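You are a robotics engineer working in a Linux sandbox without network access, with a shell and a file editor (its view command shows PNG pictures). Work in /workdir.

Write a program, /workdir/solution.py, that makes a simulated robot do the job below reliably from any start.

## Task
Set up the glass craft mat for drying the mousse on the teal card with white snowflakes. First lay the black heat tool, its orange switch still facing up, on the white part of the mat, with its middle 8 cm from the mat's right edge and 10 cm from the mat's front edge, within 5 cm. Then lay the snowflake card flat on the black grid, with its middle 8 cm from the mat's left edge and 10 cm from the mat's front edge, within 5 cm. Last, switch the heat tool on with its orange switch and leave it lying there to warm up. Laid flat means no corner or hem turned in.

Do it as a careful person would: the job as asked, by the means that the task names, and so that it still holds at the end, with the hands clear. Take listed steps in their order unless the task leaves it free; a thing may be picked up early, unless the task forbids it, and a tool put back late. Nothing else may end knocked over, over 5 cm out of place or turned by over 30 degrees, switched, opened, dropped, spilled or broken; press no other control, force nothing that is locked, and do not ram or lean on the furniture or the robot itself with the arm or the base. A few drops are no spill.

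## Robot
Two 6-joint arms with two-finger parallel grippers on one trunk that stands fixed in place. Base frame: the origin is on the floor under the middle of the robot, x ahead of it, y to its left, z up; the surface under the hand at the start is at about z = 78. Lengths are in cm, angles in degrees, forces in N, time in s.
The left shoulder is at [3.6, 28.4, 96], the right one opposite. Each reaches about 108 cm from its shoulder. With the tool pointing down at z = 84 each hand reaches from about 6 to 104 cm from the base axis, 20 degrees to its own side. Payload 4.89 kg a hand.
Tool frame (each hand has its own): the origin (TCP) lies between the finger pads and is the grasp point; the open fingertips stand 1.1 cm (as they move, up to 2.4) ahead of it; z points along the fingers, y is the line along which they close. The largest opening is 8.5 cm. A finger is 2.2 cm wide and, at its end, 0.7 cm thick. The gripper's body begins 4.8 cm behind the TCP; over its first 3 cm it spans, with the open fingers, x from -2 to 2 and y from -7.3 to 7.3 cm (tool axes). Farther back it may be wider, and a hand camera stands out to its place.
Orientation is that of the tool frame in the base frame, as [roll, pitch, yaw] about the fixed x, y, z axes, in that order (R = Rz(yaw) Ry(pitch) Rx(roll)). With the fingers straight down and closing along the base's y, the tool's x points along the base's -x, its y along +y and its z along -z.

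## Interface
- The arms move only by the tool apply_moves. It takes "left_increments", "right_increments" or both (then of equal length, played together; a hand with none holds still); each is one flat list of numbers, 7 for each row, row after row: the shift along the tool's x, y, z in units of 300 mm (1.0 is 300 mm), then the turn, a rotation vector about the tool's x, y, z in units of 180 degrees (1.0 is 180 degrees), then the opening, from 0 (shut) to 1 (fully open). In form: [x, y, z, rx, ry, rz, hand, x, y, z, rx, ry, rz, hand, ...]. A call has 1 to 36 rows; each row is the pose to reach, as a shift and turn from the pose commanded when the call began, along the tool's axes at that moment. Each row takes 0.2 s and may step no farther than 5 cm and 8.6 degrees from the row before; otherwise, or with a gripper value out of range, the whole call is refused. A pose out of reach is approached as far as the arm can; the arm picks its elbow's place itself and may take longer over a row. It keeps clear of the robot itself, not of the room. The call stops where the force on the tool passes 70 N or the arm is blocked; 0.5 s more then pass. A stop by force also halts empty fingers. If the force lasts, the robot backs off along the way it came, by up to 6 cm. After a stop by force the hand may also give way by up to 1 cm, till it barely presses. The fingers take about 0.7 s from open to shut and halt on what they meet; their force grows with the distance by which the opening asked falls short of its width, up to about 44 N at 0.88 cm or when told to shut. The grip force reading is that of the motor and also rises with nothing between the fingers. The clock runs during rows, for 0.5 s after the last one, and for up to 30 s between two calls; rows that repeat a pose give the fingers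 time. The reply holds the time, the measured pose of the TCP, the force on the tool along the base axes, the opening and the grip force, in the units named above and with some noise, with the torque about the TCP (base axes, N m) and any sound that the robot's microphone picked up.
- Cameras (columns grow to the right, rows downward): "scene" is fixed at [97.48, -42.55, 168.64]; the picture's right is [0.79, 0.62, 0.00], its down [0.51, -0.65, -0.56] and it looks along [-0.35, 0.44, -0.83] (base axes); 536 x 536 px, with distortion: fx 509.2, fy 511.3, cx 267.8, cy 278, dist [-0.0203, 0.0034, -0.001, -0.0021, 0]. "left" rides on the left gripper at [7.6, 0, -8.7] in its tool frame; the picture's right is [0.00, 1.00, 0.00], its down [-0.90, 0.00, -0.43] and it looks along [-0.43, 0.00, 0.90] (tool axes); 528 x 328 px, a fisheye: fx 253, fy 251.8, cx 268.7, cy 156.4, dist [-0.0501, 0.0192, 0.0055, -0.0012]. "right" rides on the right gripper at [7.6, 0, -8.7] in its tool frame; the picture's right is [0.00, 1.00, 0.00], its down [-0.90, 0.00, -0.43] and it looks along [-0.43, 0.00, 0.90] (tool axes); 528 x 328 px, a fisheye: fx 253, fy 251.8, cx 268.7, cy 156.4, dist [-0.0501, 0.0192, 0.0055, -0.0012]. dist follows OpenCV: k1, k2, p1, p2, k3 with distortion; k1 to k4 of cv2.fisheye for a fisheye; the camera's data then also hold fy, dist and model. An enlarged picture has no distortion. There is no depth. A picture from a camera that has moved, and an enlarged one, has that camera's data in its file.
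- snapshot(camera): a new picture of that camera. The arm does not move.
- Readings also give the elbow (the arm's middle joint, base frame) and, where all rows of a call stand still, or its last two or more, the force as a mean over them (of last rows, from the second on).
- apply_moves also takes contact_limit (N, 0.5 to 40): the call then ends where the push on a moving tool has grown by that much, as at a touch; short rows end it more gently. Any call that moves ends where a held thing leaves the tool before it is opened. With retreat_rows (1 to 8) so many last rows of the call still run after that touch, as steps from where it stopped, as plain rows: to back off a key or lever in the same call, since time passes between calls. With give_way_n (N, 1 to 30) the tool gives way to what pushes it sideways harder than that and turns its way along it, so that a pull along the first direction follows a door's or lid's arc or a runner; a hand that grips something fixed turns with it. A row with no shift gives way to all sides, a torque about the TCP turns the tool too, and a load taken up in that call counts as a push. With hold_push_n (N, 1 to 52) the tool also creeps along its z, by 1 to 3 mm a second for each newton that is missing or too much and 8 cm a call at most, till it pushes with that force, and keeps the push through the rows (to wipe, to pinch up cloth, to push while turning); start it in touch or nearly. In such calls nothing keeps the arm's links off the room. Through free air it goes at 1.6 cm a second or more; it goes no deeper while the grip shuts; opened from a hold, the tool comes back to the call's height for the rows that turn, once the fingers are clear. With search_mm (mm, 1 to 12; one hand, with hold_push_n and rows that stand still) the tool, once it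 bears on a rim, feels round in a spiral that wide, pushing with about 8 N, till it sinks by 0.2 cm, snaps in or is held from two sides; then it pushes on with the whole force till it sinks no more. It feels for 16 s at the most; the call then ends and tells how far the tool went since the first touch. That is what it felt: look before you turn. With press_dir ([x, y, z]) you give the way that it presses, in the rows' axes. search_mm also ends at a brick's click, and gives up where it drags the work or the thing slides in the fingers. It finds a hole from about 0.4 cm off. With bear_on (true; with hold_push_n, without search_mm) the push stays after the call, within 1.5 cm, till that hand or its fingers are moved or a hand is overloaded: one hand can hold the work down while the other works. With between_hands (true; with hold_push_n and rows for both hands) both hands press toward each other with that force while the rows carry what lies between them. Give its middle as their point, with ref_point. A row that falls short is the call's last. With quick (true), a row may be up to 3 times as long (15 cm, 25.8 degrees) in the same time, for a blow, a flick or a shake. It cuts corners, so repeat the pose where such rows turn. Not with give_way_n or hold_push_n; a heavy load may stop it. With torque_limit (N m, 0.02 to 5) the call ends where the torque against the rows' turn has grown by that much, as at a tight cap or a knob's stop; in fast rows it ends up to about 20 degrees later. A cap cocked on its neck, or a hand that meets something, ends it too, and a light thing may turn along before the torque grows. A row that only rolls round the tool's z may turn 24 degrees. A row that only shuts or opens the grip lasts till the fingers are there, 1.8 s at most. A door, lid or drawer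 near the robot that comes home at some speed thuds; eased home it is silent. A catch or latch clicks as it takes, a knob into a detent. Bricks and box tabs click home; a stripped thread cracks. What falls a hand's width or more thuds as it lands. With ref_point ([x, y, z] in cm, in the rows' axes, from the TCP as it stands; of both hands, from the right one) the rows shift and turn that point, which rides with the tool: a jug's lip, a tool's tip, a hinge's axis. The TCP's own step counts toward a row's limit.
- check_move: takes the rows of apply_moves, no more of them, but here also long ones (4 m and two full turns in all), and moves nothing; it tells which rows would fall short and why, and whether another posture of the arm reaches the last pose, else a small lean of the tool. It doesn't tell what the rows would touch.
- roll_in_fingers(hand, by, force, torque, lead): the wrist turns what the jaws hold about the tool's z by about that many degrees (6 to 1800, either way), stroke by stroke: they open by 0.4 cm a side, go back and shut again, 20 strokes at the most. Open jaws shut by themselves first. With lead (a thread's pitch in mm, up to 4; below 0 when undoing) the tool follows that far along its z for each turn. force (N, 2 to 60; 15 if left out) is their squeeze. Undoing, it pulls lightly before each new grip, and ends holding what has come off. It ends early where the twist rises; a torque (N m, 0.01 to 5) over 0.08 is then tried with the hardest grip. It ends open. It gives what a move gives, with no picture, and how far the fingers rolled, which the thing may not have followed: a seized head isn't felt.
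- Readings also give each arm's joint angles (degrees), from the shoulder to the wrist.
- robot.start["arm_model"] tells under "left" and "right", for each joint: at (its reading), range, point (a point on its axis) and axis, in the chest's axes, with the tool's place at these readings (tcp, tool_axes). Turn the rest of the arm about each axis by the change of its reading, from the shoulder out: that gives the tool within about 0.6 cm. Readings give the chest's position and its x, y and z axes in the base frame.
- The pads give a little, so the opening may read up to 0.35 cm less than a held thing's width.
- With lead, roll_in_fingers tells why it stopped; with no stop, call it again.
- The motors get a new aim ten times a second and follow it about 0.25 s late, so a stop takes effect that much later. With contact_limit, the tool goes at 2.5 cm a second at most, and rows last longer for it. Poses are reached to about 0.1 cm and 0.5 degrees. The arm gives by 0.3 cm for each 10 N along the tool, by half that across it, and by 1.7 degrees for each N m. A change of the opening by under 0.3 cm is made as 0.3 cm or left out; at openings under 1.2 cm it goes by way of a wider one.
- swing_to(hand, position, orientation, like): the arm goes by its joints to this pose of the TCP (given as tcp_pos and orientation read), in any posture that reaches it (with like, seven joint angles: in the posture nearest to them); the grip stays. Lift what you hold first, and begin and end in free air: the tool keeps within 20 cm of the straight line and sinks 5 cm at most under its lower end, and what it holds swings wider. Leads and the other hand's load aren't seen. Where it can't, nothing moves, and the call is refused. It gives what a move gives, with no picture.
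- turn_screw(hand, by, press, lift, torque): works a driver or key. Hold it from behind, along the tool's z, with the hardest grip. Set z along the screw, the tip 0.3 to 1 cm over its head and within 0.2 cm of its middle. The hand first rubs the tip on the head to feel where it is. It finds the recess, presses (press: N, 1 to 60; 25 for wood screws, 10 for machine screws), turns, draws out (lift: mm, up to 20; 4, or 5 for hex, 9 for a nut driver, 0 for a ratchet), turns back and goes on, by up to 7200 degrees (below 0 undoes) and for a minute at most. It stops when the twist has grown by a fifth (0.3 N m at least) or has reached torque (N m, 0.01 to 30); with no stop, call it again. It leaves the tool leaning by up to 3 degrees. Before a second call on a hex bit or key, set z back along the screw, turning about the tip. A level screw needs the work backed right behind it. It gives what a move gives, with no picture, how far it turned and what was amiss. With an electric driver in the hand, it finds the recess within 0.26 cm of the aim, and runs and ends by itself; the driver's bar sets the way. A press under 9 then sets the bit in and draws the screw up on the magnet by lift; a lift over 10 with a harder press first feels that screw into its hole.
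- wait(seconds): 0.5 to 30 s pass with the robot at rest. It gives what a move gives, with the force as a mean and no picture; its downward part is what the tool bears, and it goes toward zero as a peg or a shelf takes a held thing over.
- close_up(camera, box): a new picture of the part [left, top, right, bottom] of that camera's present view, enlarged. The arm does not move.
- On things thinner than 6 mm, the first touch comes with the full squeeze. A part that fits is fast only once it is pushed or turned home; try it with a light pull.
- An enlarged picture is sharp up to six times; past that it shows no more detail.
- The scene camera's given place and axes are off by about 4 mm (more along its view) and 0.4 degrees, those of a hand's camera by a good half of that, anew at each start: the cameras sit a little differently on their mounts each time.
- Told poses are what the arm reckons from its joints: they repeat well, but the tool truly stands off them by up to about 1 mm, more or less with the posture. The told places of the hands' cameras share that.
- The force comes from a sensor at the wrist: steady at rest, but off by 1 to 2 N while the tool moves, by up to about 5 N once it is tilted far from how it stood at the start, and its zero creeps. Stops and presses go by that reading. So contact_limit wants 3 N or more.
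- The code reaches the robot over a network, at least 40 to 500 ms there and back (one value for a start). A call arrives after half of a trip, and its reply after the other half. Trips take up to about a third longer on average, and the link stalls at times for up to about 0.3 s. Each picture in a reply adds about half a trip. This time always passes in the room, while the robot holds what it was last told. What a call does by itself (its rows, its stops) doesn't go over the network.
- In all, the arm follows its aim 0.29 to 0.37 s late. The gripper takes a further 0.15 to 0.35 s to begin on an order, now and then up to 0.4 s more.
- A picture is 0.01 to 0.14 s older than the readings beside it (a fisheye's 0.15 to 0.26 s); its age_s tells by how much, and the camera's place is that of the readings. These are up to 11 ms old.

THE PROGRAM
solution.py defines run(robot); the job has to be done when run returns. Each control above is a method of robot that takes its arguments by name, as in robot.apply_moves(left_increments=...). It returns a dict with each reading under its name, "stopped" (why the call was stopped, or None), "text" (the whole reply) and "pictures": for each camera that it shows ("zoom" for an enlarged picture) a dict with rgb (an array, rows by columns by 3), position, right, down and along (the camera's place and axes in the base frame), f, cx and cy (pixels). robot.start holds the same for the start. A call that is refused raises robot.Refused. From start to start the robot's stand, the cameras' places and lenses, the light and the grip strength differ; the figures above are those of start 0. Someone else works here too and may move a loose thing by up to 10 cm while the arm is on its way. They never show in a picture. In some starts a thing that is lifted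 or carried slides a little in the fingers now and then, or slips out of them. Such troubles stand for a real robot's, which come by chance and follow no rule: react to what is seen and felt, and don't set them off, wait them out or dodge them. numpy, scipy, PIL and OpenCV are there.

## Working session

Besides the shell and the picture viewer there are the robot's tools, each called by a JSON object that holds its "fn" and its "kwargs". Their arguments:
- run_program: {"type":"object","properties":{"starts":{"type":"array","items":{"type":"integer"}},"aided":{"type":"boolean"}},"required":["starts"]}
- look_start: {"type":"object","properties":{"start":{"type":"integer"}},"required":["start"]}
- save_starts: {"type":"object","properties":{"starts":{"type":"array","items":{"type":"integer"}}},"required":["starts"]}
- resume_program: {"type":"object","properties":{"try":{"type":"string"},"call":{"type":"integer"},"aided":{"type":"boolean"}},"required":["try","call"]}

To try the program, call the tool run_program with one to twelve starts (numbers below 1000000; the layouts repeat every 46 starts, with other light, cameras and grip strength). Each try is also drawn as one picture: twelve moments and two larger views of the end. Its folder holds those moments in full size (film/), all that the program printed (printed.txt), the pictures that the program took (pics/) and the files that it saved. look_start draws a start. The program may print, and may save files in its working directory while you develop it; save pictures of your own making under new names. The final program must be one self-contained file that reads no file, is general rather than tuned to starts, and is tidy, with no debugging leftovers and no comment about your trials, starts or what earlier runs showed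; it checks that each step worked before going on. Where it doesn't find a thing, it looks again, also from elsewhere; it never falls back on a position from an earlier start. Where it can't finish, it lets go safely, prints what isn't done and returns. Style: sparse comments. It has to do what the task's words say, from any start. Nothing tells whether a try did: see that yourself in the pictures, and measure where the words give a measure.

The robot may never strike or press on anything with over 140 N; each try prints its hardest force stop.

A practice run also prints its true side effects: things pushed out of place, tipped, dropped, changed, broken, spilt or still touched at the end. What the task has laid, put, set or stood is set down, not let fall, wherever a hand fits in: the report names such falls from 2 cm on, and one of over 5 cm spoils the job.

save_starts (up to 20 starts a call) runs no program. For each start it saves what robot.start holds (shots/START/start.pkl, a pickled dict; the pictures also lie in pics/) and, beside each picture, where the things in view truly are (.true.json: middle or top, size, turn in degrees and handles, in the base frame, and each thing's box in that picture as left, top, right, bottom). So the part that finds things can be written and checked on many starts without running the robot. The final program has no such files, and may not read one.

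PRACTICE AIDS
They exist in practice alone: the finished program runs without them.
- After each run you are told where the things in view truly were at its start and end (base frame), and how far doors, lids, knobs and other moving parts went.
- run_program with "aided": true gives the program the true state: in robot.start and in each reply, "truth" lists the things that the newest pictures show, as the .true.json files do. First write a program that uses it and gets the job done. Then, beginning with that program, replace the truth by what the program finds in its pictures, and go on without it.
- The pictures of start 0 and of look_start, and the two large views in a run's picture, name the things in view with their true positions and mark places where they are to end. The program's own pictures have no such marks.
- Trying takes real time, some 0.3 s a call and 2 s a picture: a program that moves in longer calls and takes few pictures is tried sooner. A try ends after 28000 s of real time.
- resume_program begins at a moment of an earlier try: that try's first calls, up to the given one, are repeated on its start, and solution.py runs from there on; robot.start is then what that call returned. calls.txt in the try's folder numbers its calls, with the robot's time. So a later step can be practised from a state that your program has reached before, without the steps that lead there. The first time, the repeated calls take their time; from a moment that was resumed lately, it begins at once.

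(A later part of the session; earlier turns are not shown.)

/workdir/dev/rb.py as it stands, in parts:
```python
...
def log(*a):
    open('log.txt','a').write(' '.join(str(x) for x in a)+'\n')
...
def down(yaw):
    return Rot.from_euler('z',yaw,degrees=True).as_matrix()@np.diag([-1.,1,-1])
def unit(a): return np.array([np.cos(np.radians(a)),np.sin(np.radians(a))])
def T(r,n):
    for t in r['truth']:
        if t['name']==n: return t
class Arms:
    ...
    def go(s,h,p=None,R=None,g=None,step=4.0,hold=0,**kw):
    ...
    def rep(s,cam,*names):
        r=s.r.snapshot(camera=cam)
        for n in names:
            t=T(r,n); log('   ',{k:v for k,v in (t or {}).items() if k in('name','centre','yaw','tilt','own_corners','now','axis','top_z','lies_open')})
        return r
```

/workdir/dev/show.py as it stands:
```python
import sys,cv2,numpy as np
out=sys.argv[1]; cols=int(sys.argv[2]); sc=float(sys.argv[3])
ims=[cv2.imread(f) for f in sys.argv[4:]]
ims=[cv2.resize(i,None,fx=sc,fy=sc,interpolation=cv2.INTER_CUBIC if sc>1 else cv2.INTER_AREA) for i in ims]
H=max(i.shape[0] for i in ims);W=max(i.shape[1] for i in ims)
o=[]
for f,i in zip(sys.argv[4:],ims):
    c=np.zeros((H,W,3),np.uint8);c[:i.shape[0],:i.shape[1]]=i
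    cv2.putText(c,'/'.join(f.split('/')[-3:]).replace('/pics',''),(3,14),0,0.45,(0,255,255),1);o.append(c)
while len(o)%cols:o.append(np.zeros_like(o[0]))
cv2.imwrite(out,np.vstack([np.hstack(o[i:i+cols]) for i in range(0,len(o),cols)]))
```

{"fn": "run_program", "kwargs": {"starts": [0,5], "aided": true}}

```text
start 0: the program ran to its end; ended at 60 s after 47 calls; force stops 0; side effects: none; picture: runs/007_start0/film.png
truly, at the start (base frame, cm): heat tool middle [74.4, -8.6, 81.3], turned 45.0 degrees; white mixing field top [75.2, -26.3, 78.7], turned -90.0 degrees; teal snowflake card middle [81.6, 3.7, 78.7], its own corners [[72.9, 5.4, 78.7], [82.1, -5.1, 78.8], [90.2, 1.9, 78.7], [81.0, 12.5, 78.7]], 100% lying open; black grid top [75.5, 20.7, 78.7], turned -90.0 degrees; heat tool switch middle [71.9, -11.1, 84.1], turned to -0.0 degrees (shut 0.0, open 14.0); craft spatula middle [50.9, -10.6, 78.6], turned 0.0 degrees; plain teal card middle [70.2, 37.7, 78.0], its own corners [[64.4, 44.4, 78.0], [65.2, 30.4, 78.0], [76.0, 31.1, 78.0], [75.1, 45.0, 78.0]], 100% lying open
truly, at the end (base frame, cm): heat tool middle [75.5, -23.9, 81.3], turned -5.0 degrees; white mixing field top [75.2, -26.3, 78.7], turned -90.0 degrees; teal snowflake card middle [81.6, 3.7, 78.7], its own corners [[72.9, 5.4, 78.7], [82.1, -5.1, 78.8], [90.2, 1.9, 78.7], [81.0, 12.5, 78.7]], 100% lying open; black grid top [75.5, 20.7, 78.7], turned -90.0 degrees; heat tool switch middle [72.0, -23.7, 84.1], turned to 14.0 degrees (shut 0.0, open 14.0); wire stand middle [76.2, -28.6, 81.1], turned to 0.0 degrees (shut 0.0, open 65.0); right tape strip middle [78.5, -14.1, 78.9], turned -90.0 degrees; pearl mousse jar middle [88.3, -18.4, 80.2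], turned -15.0 degrees; snowflake stencil middle [78.0, -6.5, 78.7], turned -84.0 degrees; heat tool cord middle [69.4, -40.9, 78.8]; far tape strip middle [86.7, -4.4, 78.9], turned -90.0 degrees; pearl jar lid middle [96.1, -27.2, 79.4], turned -90.0 degrees; left tape strip middle [74.7, -0.5, 78.9], turned -90.0 degrees; glass craft mat middle [83.7, -1.8, 78.3], turned -90.0 degrees; craft spatula middle [50.9, -10.6, 78.6], turned 0.0 degrees; heat tool plug middle [77.9, -58.4, 82.8], turned -90.0 degrees
truly, parts that move: heat tool switch turns from 0 (shut) to 14 (open) degrees: -0 at the start, -0 to 14 on the way, 14 at the end; wire stand turns from 0 (shut) to 65 (open) degrees: 0 at the start, 0 to 0 on the way, 0 at the end

start 5: the program ran to its end; ended at 48 s after 47 calls; force stops 0; side effects: none; picture: runs/007_start5/film.png
truly, at the start (base frame, cm): heat tool middle [69.2, -20.3, 81.3], turned 41.0 degrees; white mixing field top [68.7, -38.1, 78.7], turned -95.0 degrees; teal snowflake card middle [77.3, -8.6, 78.7], its own corners [[68.7, -6.2, 78.7], [77.1, -17.4, 78.8], [85.8, -11.0, 78.7], [77.4, 0.2, 78.7]], 100% lying open; black grid top [72.5, 8.8, 78.7], turned -95.0 degrees; heat tool switch middle [66.6, -22.6, 84.1], turned to -0.0 degrees (shut 0.0, open 14.0); heat tool cord middle [68.0, -53.5, 78.8]; wire stand middle [73.1, -23.0, 81.3], turned to 0.0 degrees (shut 0.0, open 65.0); right tape strip middle [72.9, -26.1, 78.9], turned -95.0 degrees; heat tool plug middle [69.1, -70.2, 82.8], turned -95.0 degrees; pearl mousse jar middle [82.4, -31.2, 80.2], turned -20.0 degrees
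truly, at the end (base frame, cm): heat tool middle [69.3, -35.6, 81.3], turned -10.0 degrees; white mixing field top [68.7, -38.1, 78.7], turned -95.0 degrees; teal snowflake card middle [77.2, -8.6, 78.7], its own corners [[68.7, -6.2, 78.7], [77.1, -17.4, 78.8], [85.8, -11.0, 78.7], [77.4, 0.2, 78.7]], 100% lying open; black grid top [72.5, 8.8, 78.7], turned -95.0 degrees; heat tool switch middle [65.9, -35.1, 84.1], turned to 14.0 degrees (shut 0.0, open 14.0); wire stand middle [69.6, -40.3, 81.1], turned to 0.0 degrees (shut 0.0, open 65.0); right tape strip middle [72.9, -26.1, 78.9], turned -95.0 degrees; pearl mousse jar middle [82.4, -31.2, 80.2], turned -20.0 degrees; heat tool cord middle [61.8, -52.0, 78.8]; snowflake stencil middle [73.0, -18.5, 78.7], turned -88.0 degrees; far tape strip middle [81.8, -17.1, 78.9], turned -95.0 degrees; pearl jar lid middle [89.6, -40.5, 79.4], turned -95.0 degrees; left tape strip middle [70.1, -12.2, 78.9], turned -95.0 degrees; glass craft mat middle [79.0, -14.2, 78.3], turned -95.0 degrees; craft spatula middle [45.7, -20.6, 78.6], turned -5.0 degrees; heat tool plug middle [69.1, -70.2, 82.8], turned -95.0 degrees
truly, parts that move: heat tool switch turns from 0 (shut) to 14 (open) degrees: -0 at the start, -0 to 14 on the way, 14 at the end; wire stand turns from 0 (shut) to 65 (open) degrees: 0 at the start, 0 to 0 on the way, 0 at the end
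```

```bash
cd /workdir; for s in 0 5; do echo == $s; grep -E "^right \[|name|click|sound|micro|hum" runs/007_start$s/log.txt | tail -n 40 | cut -c1-190; done; P=runs/007_start0/pics; ls $P/*.png | xargs -n1 basename | tr '\n' ' '
```

```text
== 0
right [ 70.06 -23.52  83.9 ] -> [70.07, -23.55, 83.87] [-179.7, -0.1, 175.0] F [0.2, 0.2, -2.8] w 5.17 43.5  17.7 {}
    {'name': 'heat tool', 'centre': [72.7, -23.8, 84.0], 'yaw': -5.0, 'tilt': 1}
    {'name': 'heat tool switch', 'centre': [69.2, -23.4, 86.8], 'axis': [0.09, 1.0, -0.01], 'now': 0.0}
right [ 73.06 -23.52  83.9 ] -> [73.1, -23.52, 83.93] [179.9, 0.0, 175.0] F [-0.5, -0.2, -2.9] w 5.17 43.2  19.2 {}
    {'name': 'heat tool', 'centre': [75.7, -23.8, 84.0], 'yaw': -5.0, 'tilt': 0}
    {'name': 'heat tool switch', 'centre': [72.2, -23.5, 86.8], 'axis': [0.09, 1.0, -0.01], 'now': 0.0}
right [ 73.06 -23.52  81.2 ] -> [73.08, -23.54, 81.2] [179.9, 0.1, 175.0] F [0.0, -0.3, -2.3] w 5.17 43.3  21.8 {}
right [ 73.06 -23.52  81.2 ] -> [73.07, -23.54, 81.21] [179.9, 0.1, 175.0] F [0.0, -0.2, 0.4] w 6.88 0.0  23.3 {}
right [ 73.06 -23.52  91.  ] -> [73.07, -23.54, 91.03] [179.9, 0.1, 175.0] F [-0.4, -0.1, 0.0] w 6.88 0.0  24.7 {}
    {'name': 'heat tool', 'centre': [75.7, -23.9, 81.3], 'yaw': -5.0, 'tilt': 2}
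    {'name': 'heat tool switch', 'centre': [72.2, -23.7, 84.1], 'axis': [0.09, 1.0, 0.04], 'now': 0.0}
right [ 73.59 -23.82  89.  ] -> [73.6, -23.81, 88.96] [179.9, 0.1, -94.8] F [0.2, 0.0, -0.1] w 0.0 35.2  28.6 {}
right [ 73.59 -23.82  87.6 ] -> [73.57, -23.78, 87.61] [179.9, 0.1, -94.9] F [0.0, -0.2, 0.4] w 0.0 35.6  29.7 {}
right [ 73.59 -23.82  85.5 ] -> [73.61, -23.81, 86.79] [179.9, 0.1, -94.9] F [0.2, 0.1, 1.2] w 0.0 35.2 stopped in row 7 (right hand): the force on the tool changed by as muc 31.8 {}
    {'name': 'heat tool', 'centre': [75.7, -23.9, 81.3], 'yaw': -5.0, 'tilt': 2}
    {'name': 'heat tool switch', 'centre': [72.2, -23.7, 84.1], 'axis': [0.09, 1.0, 0.04], 'now': 0.2}
right [ 73.61 -23.81  86.67] -> [73.61, -23.79, 86.78] [179.9, 0.2, -94.9] F [0.3, 0.4, 2.9] w 0.0 35.0  33.6 {}
    {'name': 'heat tool switch', 'centre': [72.2, -23.7, 84.1], 'axis': [0.09, 1.0, 0.04], 'now': 0.1}
right [ 73.61 -23.81  86.55] -> [73.62, -23.77, 86.77] [180.0, 0.2, -94.9] F [-0.4, 0.4, 5.3] w 0.0 35.2  35.3 {}
    {'name': 'heat tool switch', 'centre': [72.2, -23.7, 84.1], 'axis': [0.09, 1.0, 0.03], 'now': 0.3}
right [ 73.61 -23.81  86.43] -> [73.63, -23.71, 86.75] [180.0, 0.2, -94.9] F [-1.0, 0.8, 7.3] w 0.0 35.4  37.1 {}
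    {'name': 'heat tool switch', 'centre': [72.2, -23.6, 84.1], 'axis': [0.09, 1.0, 0.03], 'now': 0.5}
right [ 73.61 -23.81  86.31] -> [73.65, -23.75, 86.64] [180.0, 0.3, -94.9] F [0.5, -0.1, 6.6] w 0.0 35.2  38.9 {}
    {'name': 'heat tool switch', 'centre': [72.1, -23.7, 84.1], 'axis': [0.09, 1.0, 0.04], 'now': 14.0}
right [ 73.61 -23.81  86.19] -> [73.64, -23.76, 86.43] [179.9, 0.2, -94.9] F [-0.5, -0.1, 6.7] w 0.0 35.8  40.6 {}
    {'name': 'heat tool switch', 'centre': [72.1, -23.7, 84.1], 'axis': [0.09, 1.0, 0.04], 'now': 14.0}
right [ 73.61 -23.81  86.07] -> [73.66, -23.75, 86.41] [180.0, 0.2, -94.9] F [-0.7, -0.2, 9.0] w 0.0 35.3  42.5 {}
    {'name': 'heat tool switch', 'centre': [72.1, -23.7, 84.1], 'axis': [0.09, 1.0, 0.04], 'now': 14.0}
right [ 73.61 -23.81  85.95] -> [73.68, -23.79, 86.39] [-179.9, 0.2, -94.9] F [1.6, 0.3, 10.2] w 0.0 35.3  44.2 {}
    {'name': 'heat tool switch', 'centre': [72.1, -23.7, 84.1], 'axis': [0.09, 0.99, 0.04], 'now': 14.0}
right [ 73.61 -23.81  85.83] -> [73.68, -23.79, 86.37] [-179.8, 0.2, -94.9] F [1.5, 0.4, 10.5] w 0.0 35.5  46.0 {}
    {'name': 'heat tool switch', 'centre': [72.1, -23.7, 84.1], 'axis': [0.09, 0.99, 0.04], 'now': 14.0}
right [ 73.61 -23.81  85.71] -> [73.71, -23.81, 86.32] [-179.8, 0.3, -94.9] F [0.5, 0.9, 14.2] w 0.0 35.5  47.8 {}
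    {'name': 'heat tool switch', 'centre': [72.1, -23.7, 84.1], 'axis': [0.09, 0.99, 0.04], 'now': 14.0}
right [ 73.59 -23.82  91.  ] -> [73.6, -23.78, 90.98] [-180.0, 0.1, -94.9] F [-0.5, 0.0, 0.2] w 0.0 35.1  49.3 {}
right [ 73.06 -23.52  91.  ] -> [73.12, -23.51, 90.97] [-179.9, 0.1, 174.7] F [-0.1, -0.1, -0.3] w 6.76 0.0  52.6 {}
    {'name': 'heat tool', 'centre': [75.5, -23.9, 81.3], 'yaw': -5.0, 'tilt': 2}
    {'name': 'heat tool switch', 'centre': [72.0, -23.7, 84.1], 'axis': [0.09, 1.0, 0.04], 'now': 14.0}
    {'name': 'heat tool', 'centre': [75.5, -23.9, 81.3], 'yaw': -5.0, 'tilt': 2}
    {'name': 'heat tool switch', 'centre': [72.0, -23.7, 84.1], 'axis': [0.09, 1.0, 0.04], 'now': 14.0}
== 5
    {'name': 'heat tool', 'centre': [66.4, -35.3, 84.0], 'yaw': -10.0, 'tilt': 1}
    {'name': 'heat tool switch', 'centre': [62.9, -34.7, 86.8], 'axis': [0.18, 0.98, 0.01], 'now': 0.0}
right [ 66.81 -35.15  83.9 ] -> [66.83, -35.11, 83.94] [-180.0, -0.2, 169.9] F [-0.2, 0.4, -2.7] w 5.16 27.1  15.9 {}
    {'name': 'heat tool', 'centre': [69.3, -35.5, 84.0], 'yaw': -10.0, 'tilt': 1}
    {'name': 'heat tool switch', 'centre': [65.9, -34.9, 86.8], 'axis': [0.18, 0.98, 0.01], 'now': 0.0}
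right [ 66.81 -35.15  81.2 ] -> [66.82, -35.11, 81.23] [-180.0, -0.2, 169.9] F [0.4, 0.1, -2.5] w 5.16 26.4  18.1 {}
right [ 66.81 -35.15  81.2 ] -> [66.82, -35.11, 81.23] [-180.0, -0.2, 169.8] F [0.4, 0.3, 0.2] w 6.8 0.2  19.4 {}
right [ 66.81 -35.15  91.  ] -> [66.77, -35.13, 91.06] [-180.0, -0.2, 169.8] F [0.2, 0.4, -0.5] w 6.8 0.1  20.6 {}
    {'name': 'heat tool', 'centre': [69.3, -35.5, 81.3], 'yaw': -10.0, 'tilt': 0}
    {'name': 'heat tool switch', 'centre': [65.9, -34.8, 84.1], 'axis': [0.18, 0.98, 0.0], 'now': 0.0}
right [ 67.28 -35.04  89.  ] -> [67.37, -35.04, 89.01] [179.9, 0.0, -100.0] F [0.3, 0.3, 0.1] w 0.0 21.6  23.8 {}
right [ 67.28 -35.04  87.6 ] -> [67.36, -35.02, 87.64] [179.9, 0.0, -100.1] F [0.0, 0.5, 0.4] w 0.0 21.3  24.6 {}
right [ 67.28 -35.04  85.5 ] -> [67.33, -35.01, 86.78] [179.9, 0.0, -100.1] F [0.1, 0.2, 1.2] w 0.0 21.9 stopped in row 7 (right hand): the force on the tool changed by as muc 26.5 {}
    {'name': 'heat tool', 'centre': [69.3, -35.5, 81.3], 'yaw': -10.0, 'tilt': 0}
    {'name': 'heat tool switch', 'centre': [65.9, -34.9, 84.1], 'axis': [0.18, 0.98, 0.0], 'now': 0.1}
right [ 67.33 -35.01  86.66] -> [67.32, -35.01, 86.78] [179.9, 0.0, -100.1] F [0.0, 0.1, 3.1] w 0.0 21.9  27.8 {}
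    {'name': 'heat tool switch', 'centre': [65.9, -34.9, 84.1], 'axis': [0.18, 0.98, 0.0], 'now': 0.1}
right [ 67.33 -35.01  86.54] -> [67.33, -35.0, 86.77] [179.9, 0.0, -100.1] F [-0.5, 0.3, 5.2] w 0.0 21.4  29.1 {}
    {'name': 'heat tool switch', 'centre': [65.9, -34.8, 84.1], 'axis': [0.18, 0.98, 0.0], 'now': 0.3}
right [ 67.33 -35.01  86.42] -> [67.33, -35.0, 86.75] [-180.0, 0.0, -100.1] F [-1.3, 0.4, 9.5] w 0.0 21.5  30.4 {}
    {'name': 'heat tool switch', 'centre': [65.9, -34.8, 84.1], 'axis': [0.18, 0.98, 0.0], 'now': 0.7}
right [ 67.33 -35.01  86.3 ] -> [67.33, -35.03, 86.49] [179.9, 0.0, -100.1] F [-0.3, 0.3, 5.7] w 0.0 21.9  31.7 {'heard': 'click'}
    {'name': 'heat tool switch', 'centre': [65.9, -34.8, 84.1], 'axis': [0.18, 0.98, 0.0], 'now': 14.0}
heard: click
right [ 67.33 -35.01  86.18] -> [67.33, -35.02, 86.48] [179.9, 0.0, -100.1] F [-1.3, 0.5, 7.4] w 0.0 22.2  33.0 {}
    {'name': 'heat tool switch', 'centre': [65.9, -34.8, 84.1], 'axis': [0.18, 0.98, 0.0], 'now': 14.0}
right [ 67.33 -35.01  86.06] -> [67.32, -35.07, 86.48] [-180.0, 0.1, -100.0] F [-0.4, 1.1, 9.6] w 0.0 21.9  34.4 {}
    {'name': 'heat tool switch', 'centre': [65.9, -34.9, 84.1], 'axis': [0.18, 0.98, 0.01], 'now': 14.0}
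right [ 67.33 -35.01  85.94] -> [67.32, -35.05, 86.48] [179.9, 0.0, -100.1] F [-2.2, 0.9, 11.7] w 0.0 21.6  35.7 {}
    {'name': 'heat tool switch', 'centre': [65.9, -34.9, 84.1], 'axis': [0.18, 0.98, 0.0], 'now': 14.0}
right [ 67.33 -35.01  85.82] -> [67.33, -35.03, 86.47] [179.9, 0.0, -100.1] F [-2.7, 0.9, 14.3] w 0.0 22.2  37.0 {}
    {'name': 'heat tool switch', 'centre': [65.9, -34.9, 84.1], 'axis': [0.18, 0.98, 0.0], 'now': 14.0}
right [ 67.33 -35.01  85.7 ] -> [67.33, -35.01, 86.46] [-180.0, -0.1, -100.1] F [-4.1, 1.0, 18.8] w 0.0 21.3  38.3 {}
    {'name': 'heat tool switch', 'centre': [65.9, -34.8, 84.1], 'axis': [0.18, 0.98, 0.0], 'now': 14.0}
right [ 67.28 -35.04  91.  ] -> [67.3, -35.07, 90.98] [179.9, 0.0, -100.1] F [-0.2, 0.2, -0.6] w 0.0 21.5  39.4 {}
right [ 66.81 -35.15  91.  ] -> [66.83, -35.2, 90.98] [180.0, -0.1, 170.1] F [0.4, 0.2, -0.6] w 6.8 0.1  42.5 {}
    {'name': 'heat tool', 'centre': [69.3, -35.6, 81.3], 'yaw': -10.0, 'tilt': 2}
    {'name': 'heat tool switch', 'centre': [65.9, -35.1, 84.1], 'axis': [0.18, 0.98, 0.04], 'now': 14.0}
    {'name': 'heat tool', 'centre': [69.3, -35.6, 81.3], 'yaw': -10.0, 'tilt': 2}
    {'name': 'heat tool switch', 'centre': [65.9, -35.1, 84.1], 'axis': [0.18, 0.98, 0.04], 'now': 14.0}
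000_left.png 000_right.png 000_scene.png 002_right.png 008_right.png 011_right.png 013_right.png 015_right.png 020_right.png 021_zoom.png 026_right.png 028_right.png 031_right.png 033_right.png 036_right.png 038_right.png 040_right.png 043_right.png 045_right.png 047_right.png 051_right.png 052_zoom.png 055_right.png 056_zoom.png 
```

```bash
cd /workdir; P=runs/007_start0/pics; Q=runs/007_start5/pics; python3 dev/show.py dev/a.png 3 0.9 $P/021_zoom.png $P/052_zoom.png $P/056_zoom.png $P/026_right.png $P/047_right.png $P/055_right.png; tail -n 12 runs/007_start0/log.txt | cut -c1-150; grep -c heard runs/007_start0/log.txt
```

```text
    {'name': 'heat tool', 'centre': [75.5, -23.9, 81.3], 'yaw': -5.0, 'tilt': 2}
    {'name': 'heat tool switch', 'centre': [72.0, -23.7, 84.1], 'axis': [0.09, 1.0, 0.04], 'now': 14.0}
ce: [-0.01, -0.2, -0.3]
right_ft_torque: [0.03, 0.02, -0.02]
right_width: 6.76
right_gripper_force: 0.0
right_joint angles: [4.4, 32.5, 0.0, 82.7, 115.2, 90.1, 9.5]
right_elbow: [28.72, -39.59, 131.9]
chest position: [-0.0, -0.0, 95.99]
chest axes: [[1.0, 0.0, 0.0], [0.0, 1.0, 0.0], [0.0, 0.0, 1.0]]
    {'name': 'heat tool', 'centre': [75.5, -23.9, 81.3], 'yaw': -5.0, 'tilt': 2}
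    {'name': 'heat tool switch', 'centre': [72.0, -23.7, 84.1], 'axis': [0.09, 1.0, 0.04], 'now': 14.0}
0
```

View /workdir/dev/a.png

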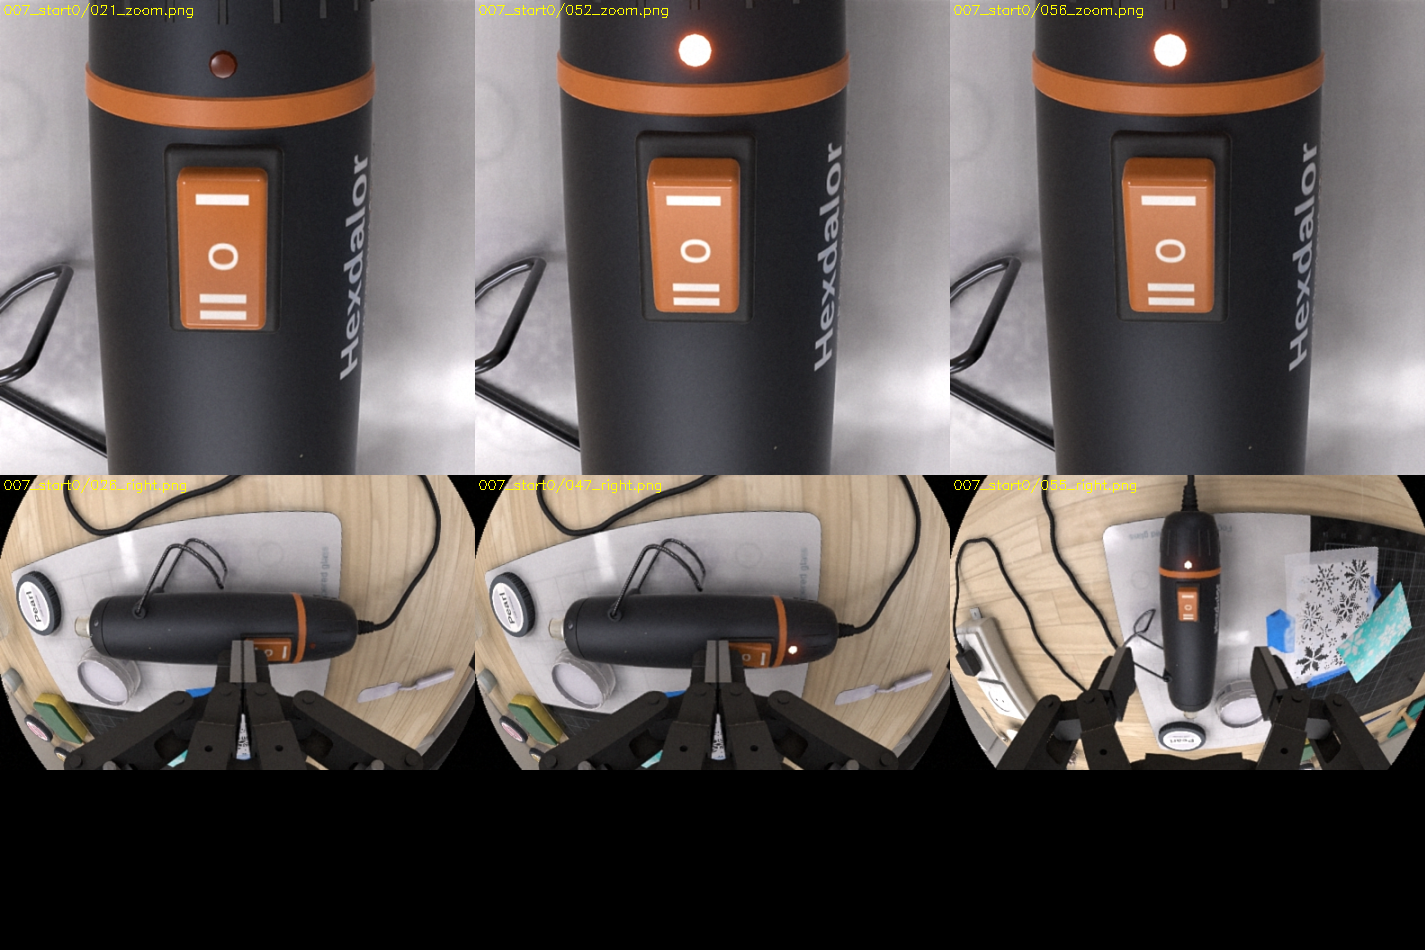

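```bash
cd /workdir; cat > solution.py <<E
$(cat dev/rb.py)
def run(robot):
    A=Arms(robot); seen={}
    def look(cam,tag):
        r=robot.snapshot(camera=cam)
        for t in r['truth']:
            if 'centre' not in t: continue
            c=np.array(t['centre']); n=t['name']
            if n not in seen or np.linalg.norm(c-seen[n])>0.6 :
                if n in seen: log('MOVED',tag,n,seen[n],c,t.get('yaw'),t.get('tilt'),t.get('axis'))
                seen[n]=c
        return r
    def pose(r):
        t=T(r,'heat tool'); return np.array(t['centre'][:2]),t['yaw']
    r=look('scene','start'); look('left','start'); look('right','start')
    w=T(r,'white mixing field'); my=w['yaw']+90
    goal=np.array(w['top'][:2])+0.45*unit(my)+2.55*unit(my+90); ya2=my-5
    cgoal=goal+43.9*unit(my+90)
    for attempt in range(3):
        c,ya=pose(r); g=c-2.6*unit(ya)
        A.go('right',[*g,100],down(ya),0.8)
        r=look('right','above tool 100'); c,ya=pose(r); g=c-2.6*unit(ya)
        A.go('right',[*g,89],down(ya),0.8)
        r=look('right','above tool 89'); c,ya=pose(r); g=c-2.6*unit(ya)
        A.go('right',[*g,89],down(ya),0.8)
        A.go('right',[*g,81.2],down(ya),contact_limit=8)
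        look('right','at tool')
        A.go('right',g=0)
        g2=goal-2.6*unit(ya2)
        for p,R in [([*g,83.9],down(ya)),([*(g-3*unit(my)),83.9],down(ya2)),([*(g2-3*unit(my)),83.9],down(ya2)),([*g2,83.9],down(ya2))]:
            r=A.go('right',p,R,step=1.5)
            A.rep('right','heat tool','heat tool switch')
            if r['stopped']: break
        else:
            A.go('right',[*g2,81.2],step=0.4,contact_limit=7)
        slipped=bool(r['stopped'])
        A.go('right',g=0.8)
        A.go('right',[*A.p['right'][:2],91])
        r=look('right','released')
        if not slipped: break
        log('SLIP'); A.rep('right','heat tool','heat tool switch')
    A.go('right',[58,-32,105],down(0))
    def card(r):
        t=T(r,'teal snowflake card'); oc=np.array(t['own_corners']); e=oc[1]-oc[0]
        return np.array(t['centre'][:2]),np.degrees(np.arctan2(e[1],e[0]))
    r=look('scene','before card'); c,ya=card(r)
    A.go('left',[*c,100],down(ya),0.8)
    r=look('left','above card 100'); c,ya=card(r)
    A.go('left',[*c,88],down(ya))
    r=look('left','above card 88'); c,ya=card(r)
    A.go('left',[*c,82],down(ya))
    r=look('left','above card 82'); c,ya=card(r)
    A.go('left',[*c,82],down(ya))
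    A.go('left',[*c,79],step=0.3,contact_limit=3)
    A.go('left',[*cgoal,A.p['left'][2]],down(my),step=1,hold_push_n=4)
    A.p['left'][2]=A.last['left_tcp_pos'][2]
    A.go('left',[*cgoal,95])
    look('left','card done'); log('cgoal',cgoal); A.rep('left','teal snowflake card')
    A.go('left',[58,25,108])
    r=look('scene','before switch'); c,ya=pose(r); g=c-2.6*unit(ya)
    A.go('right',[*g,91],down(ya))
    r=look('right','above switch')
E
```

```text
(no output)
```

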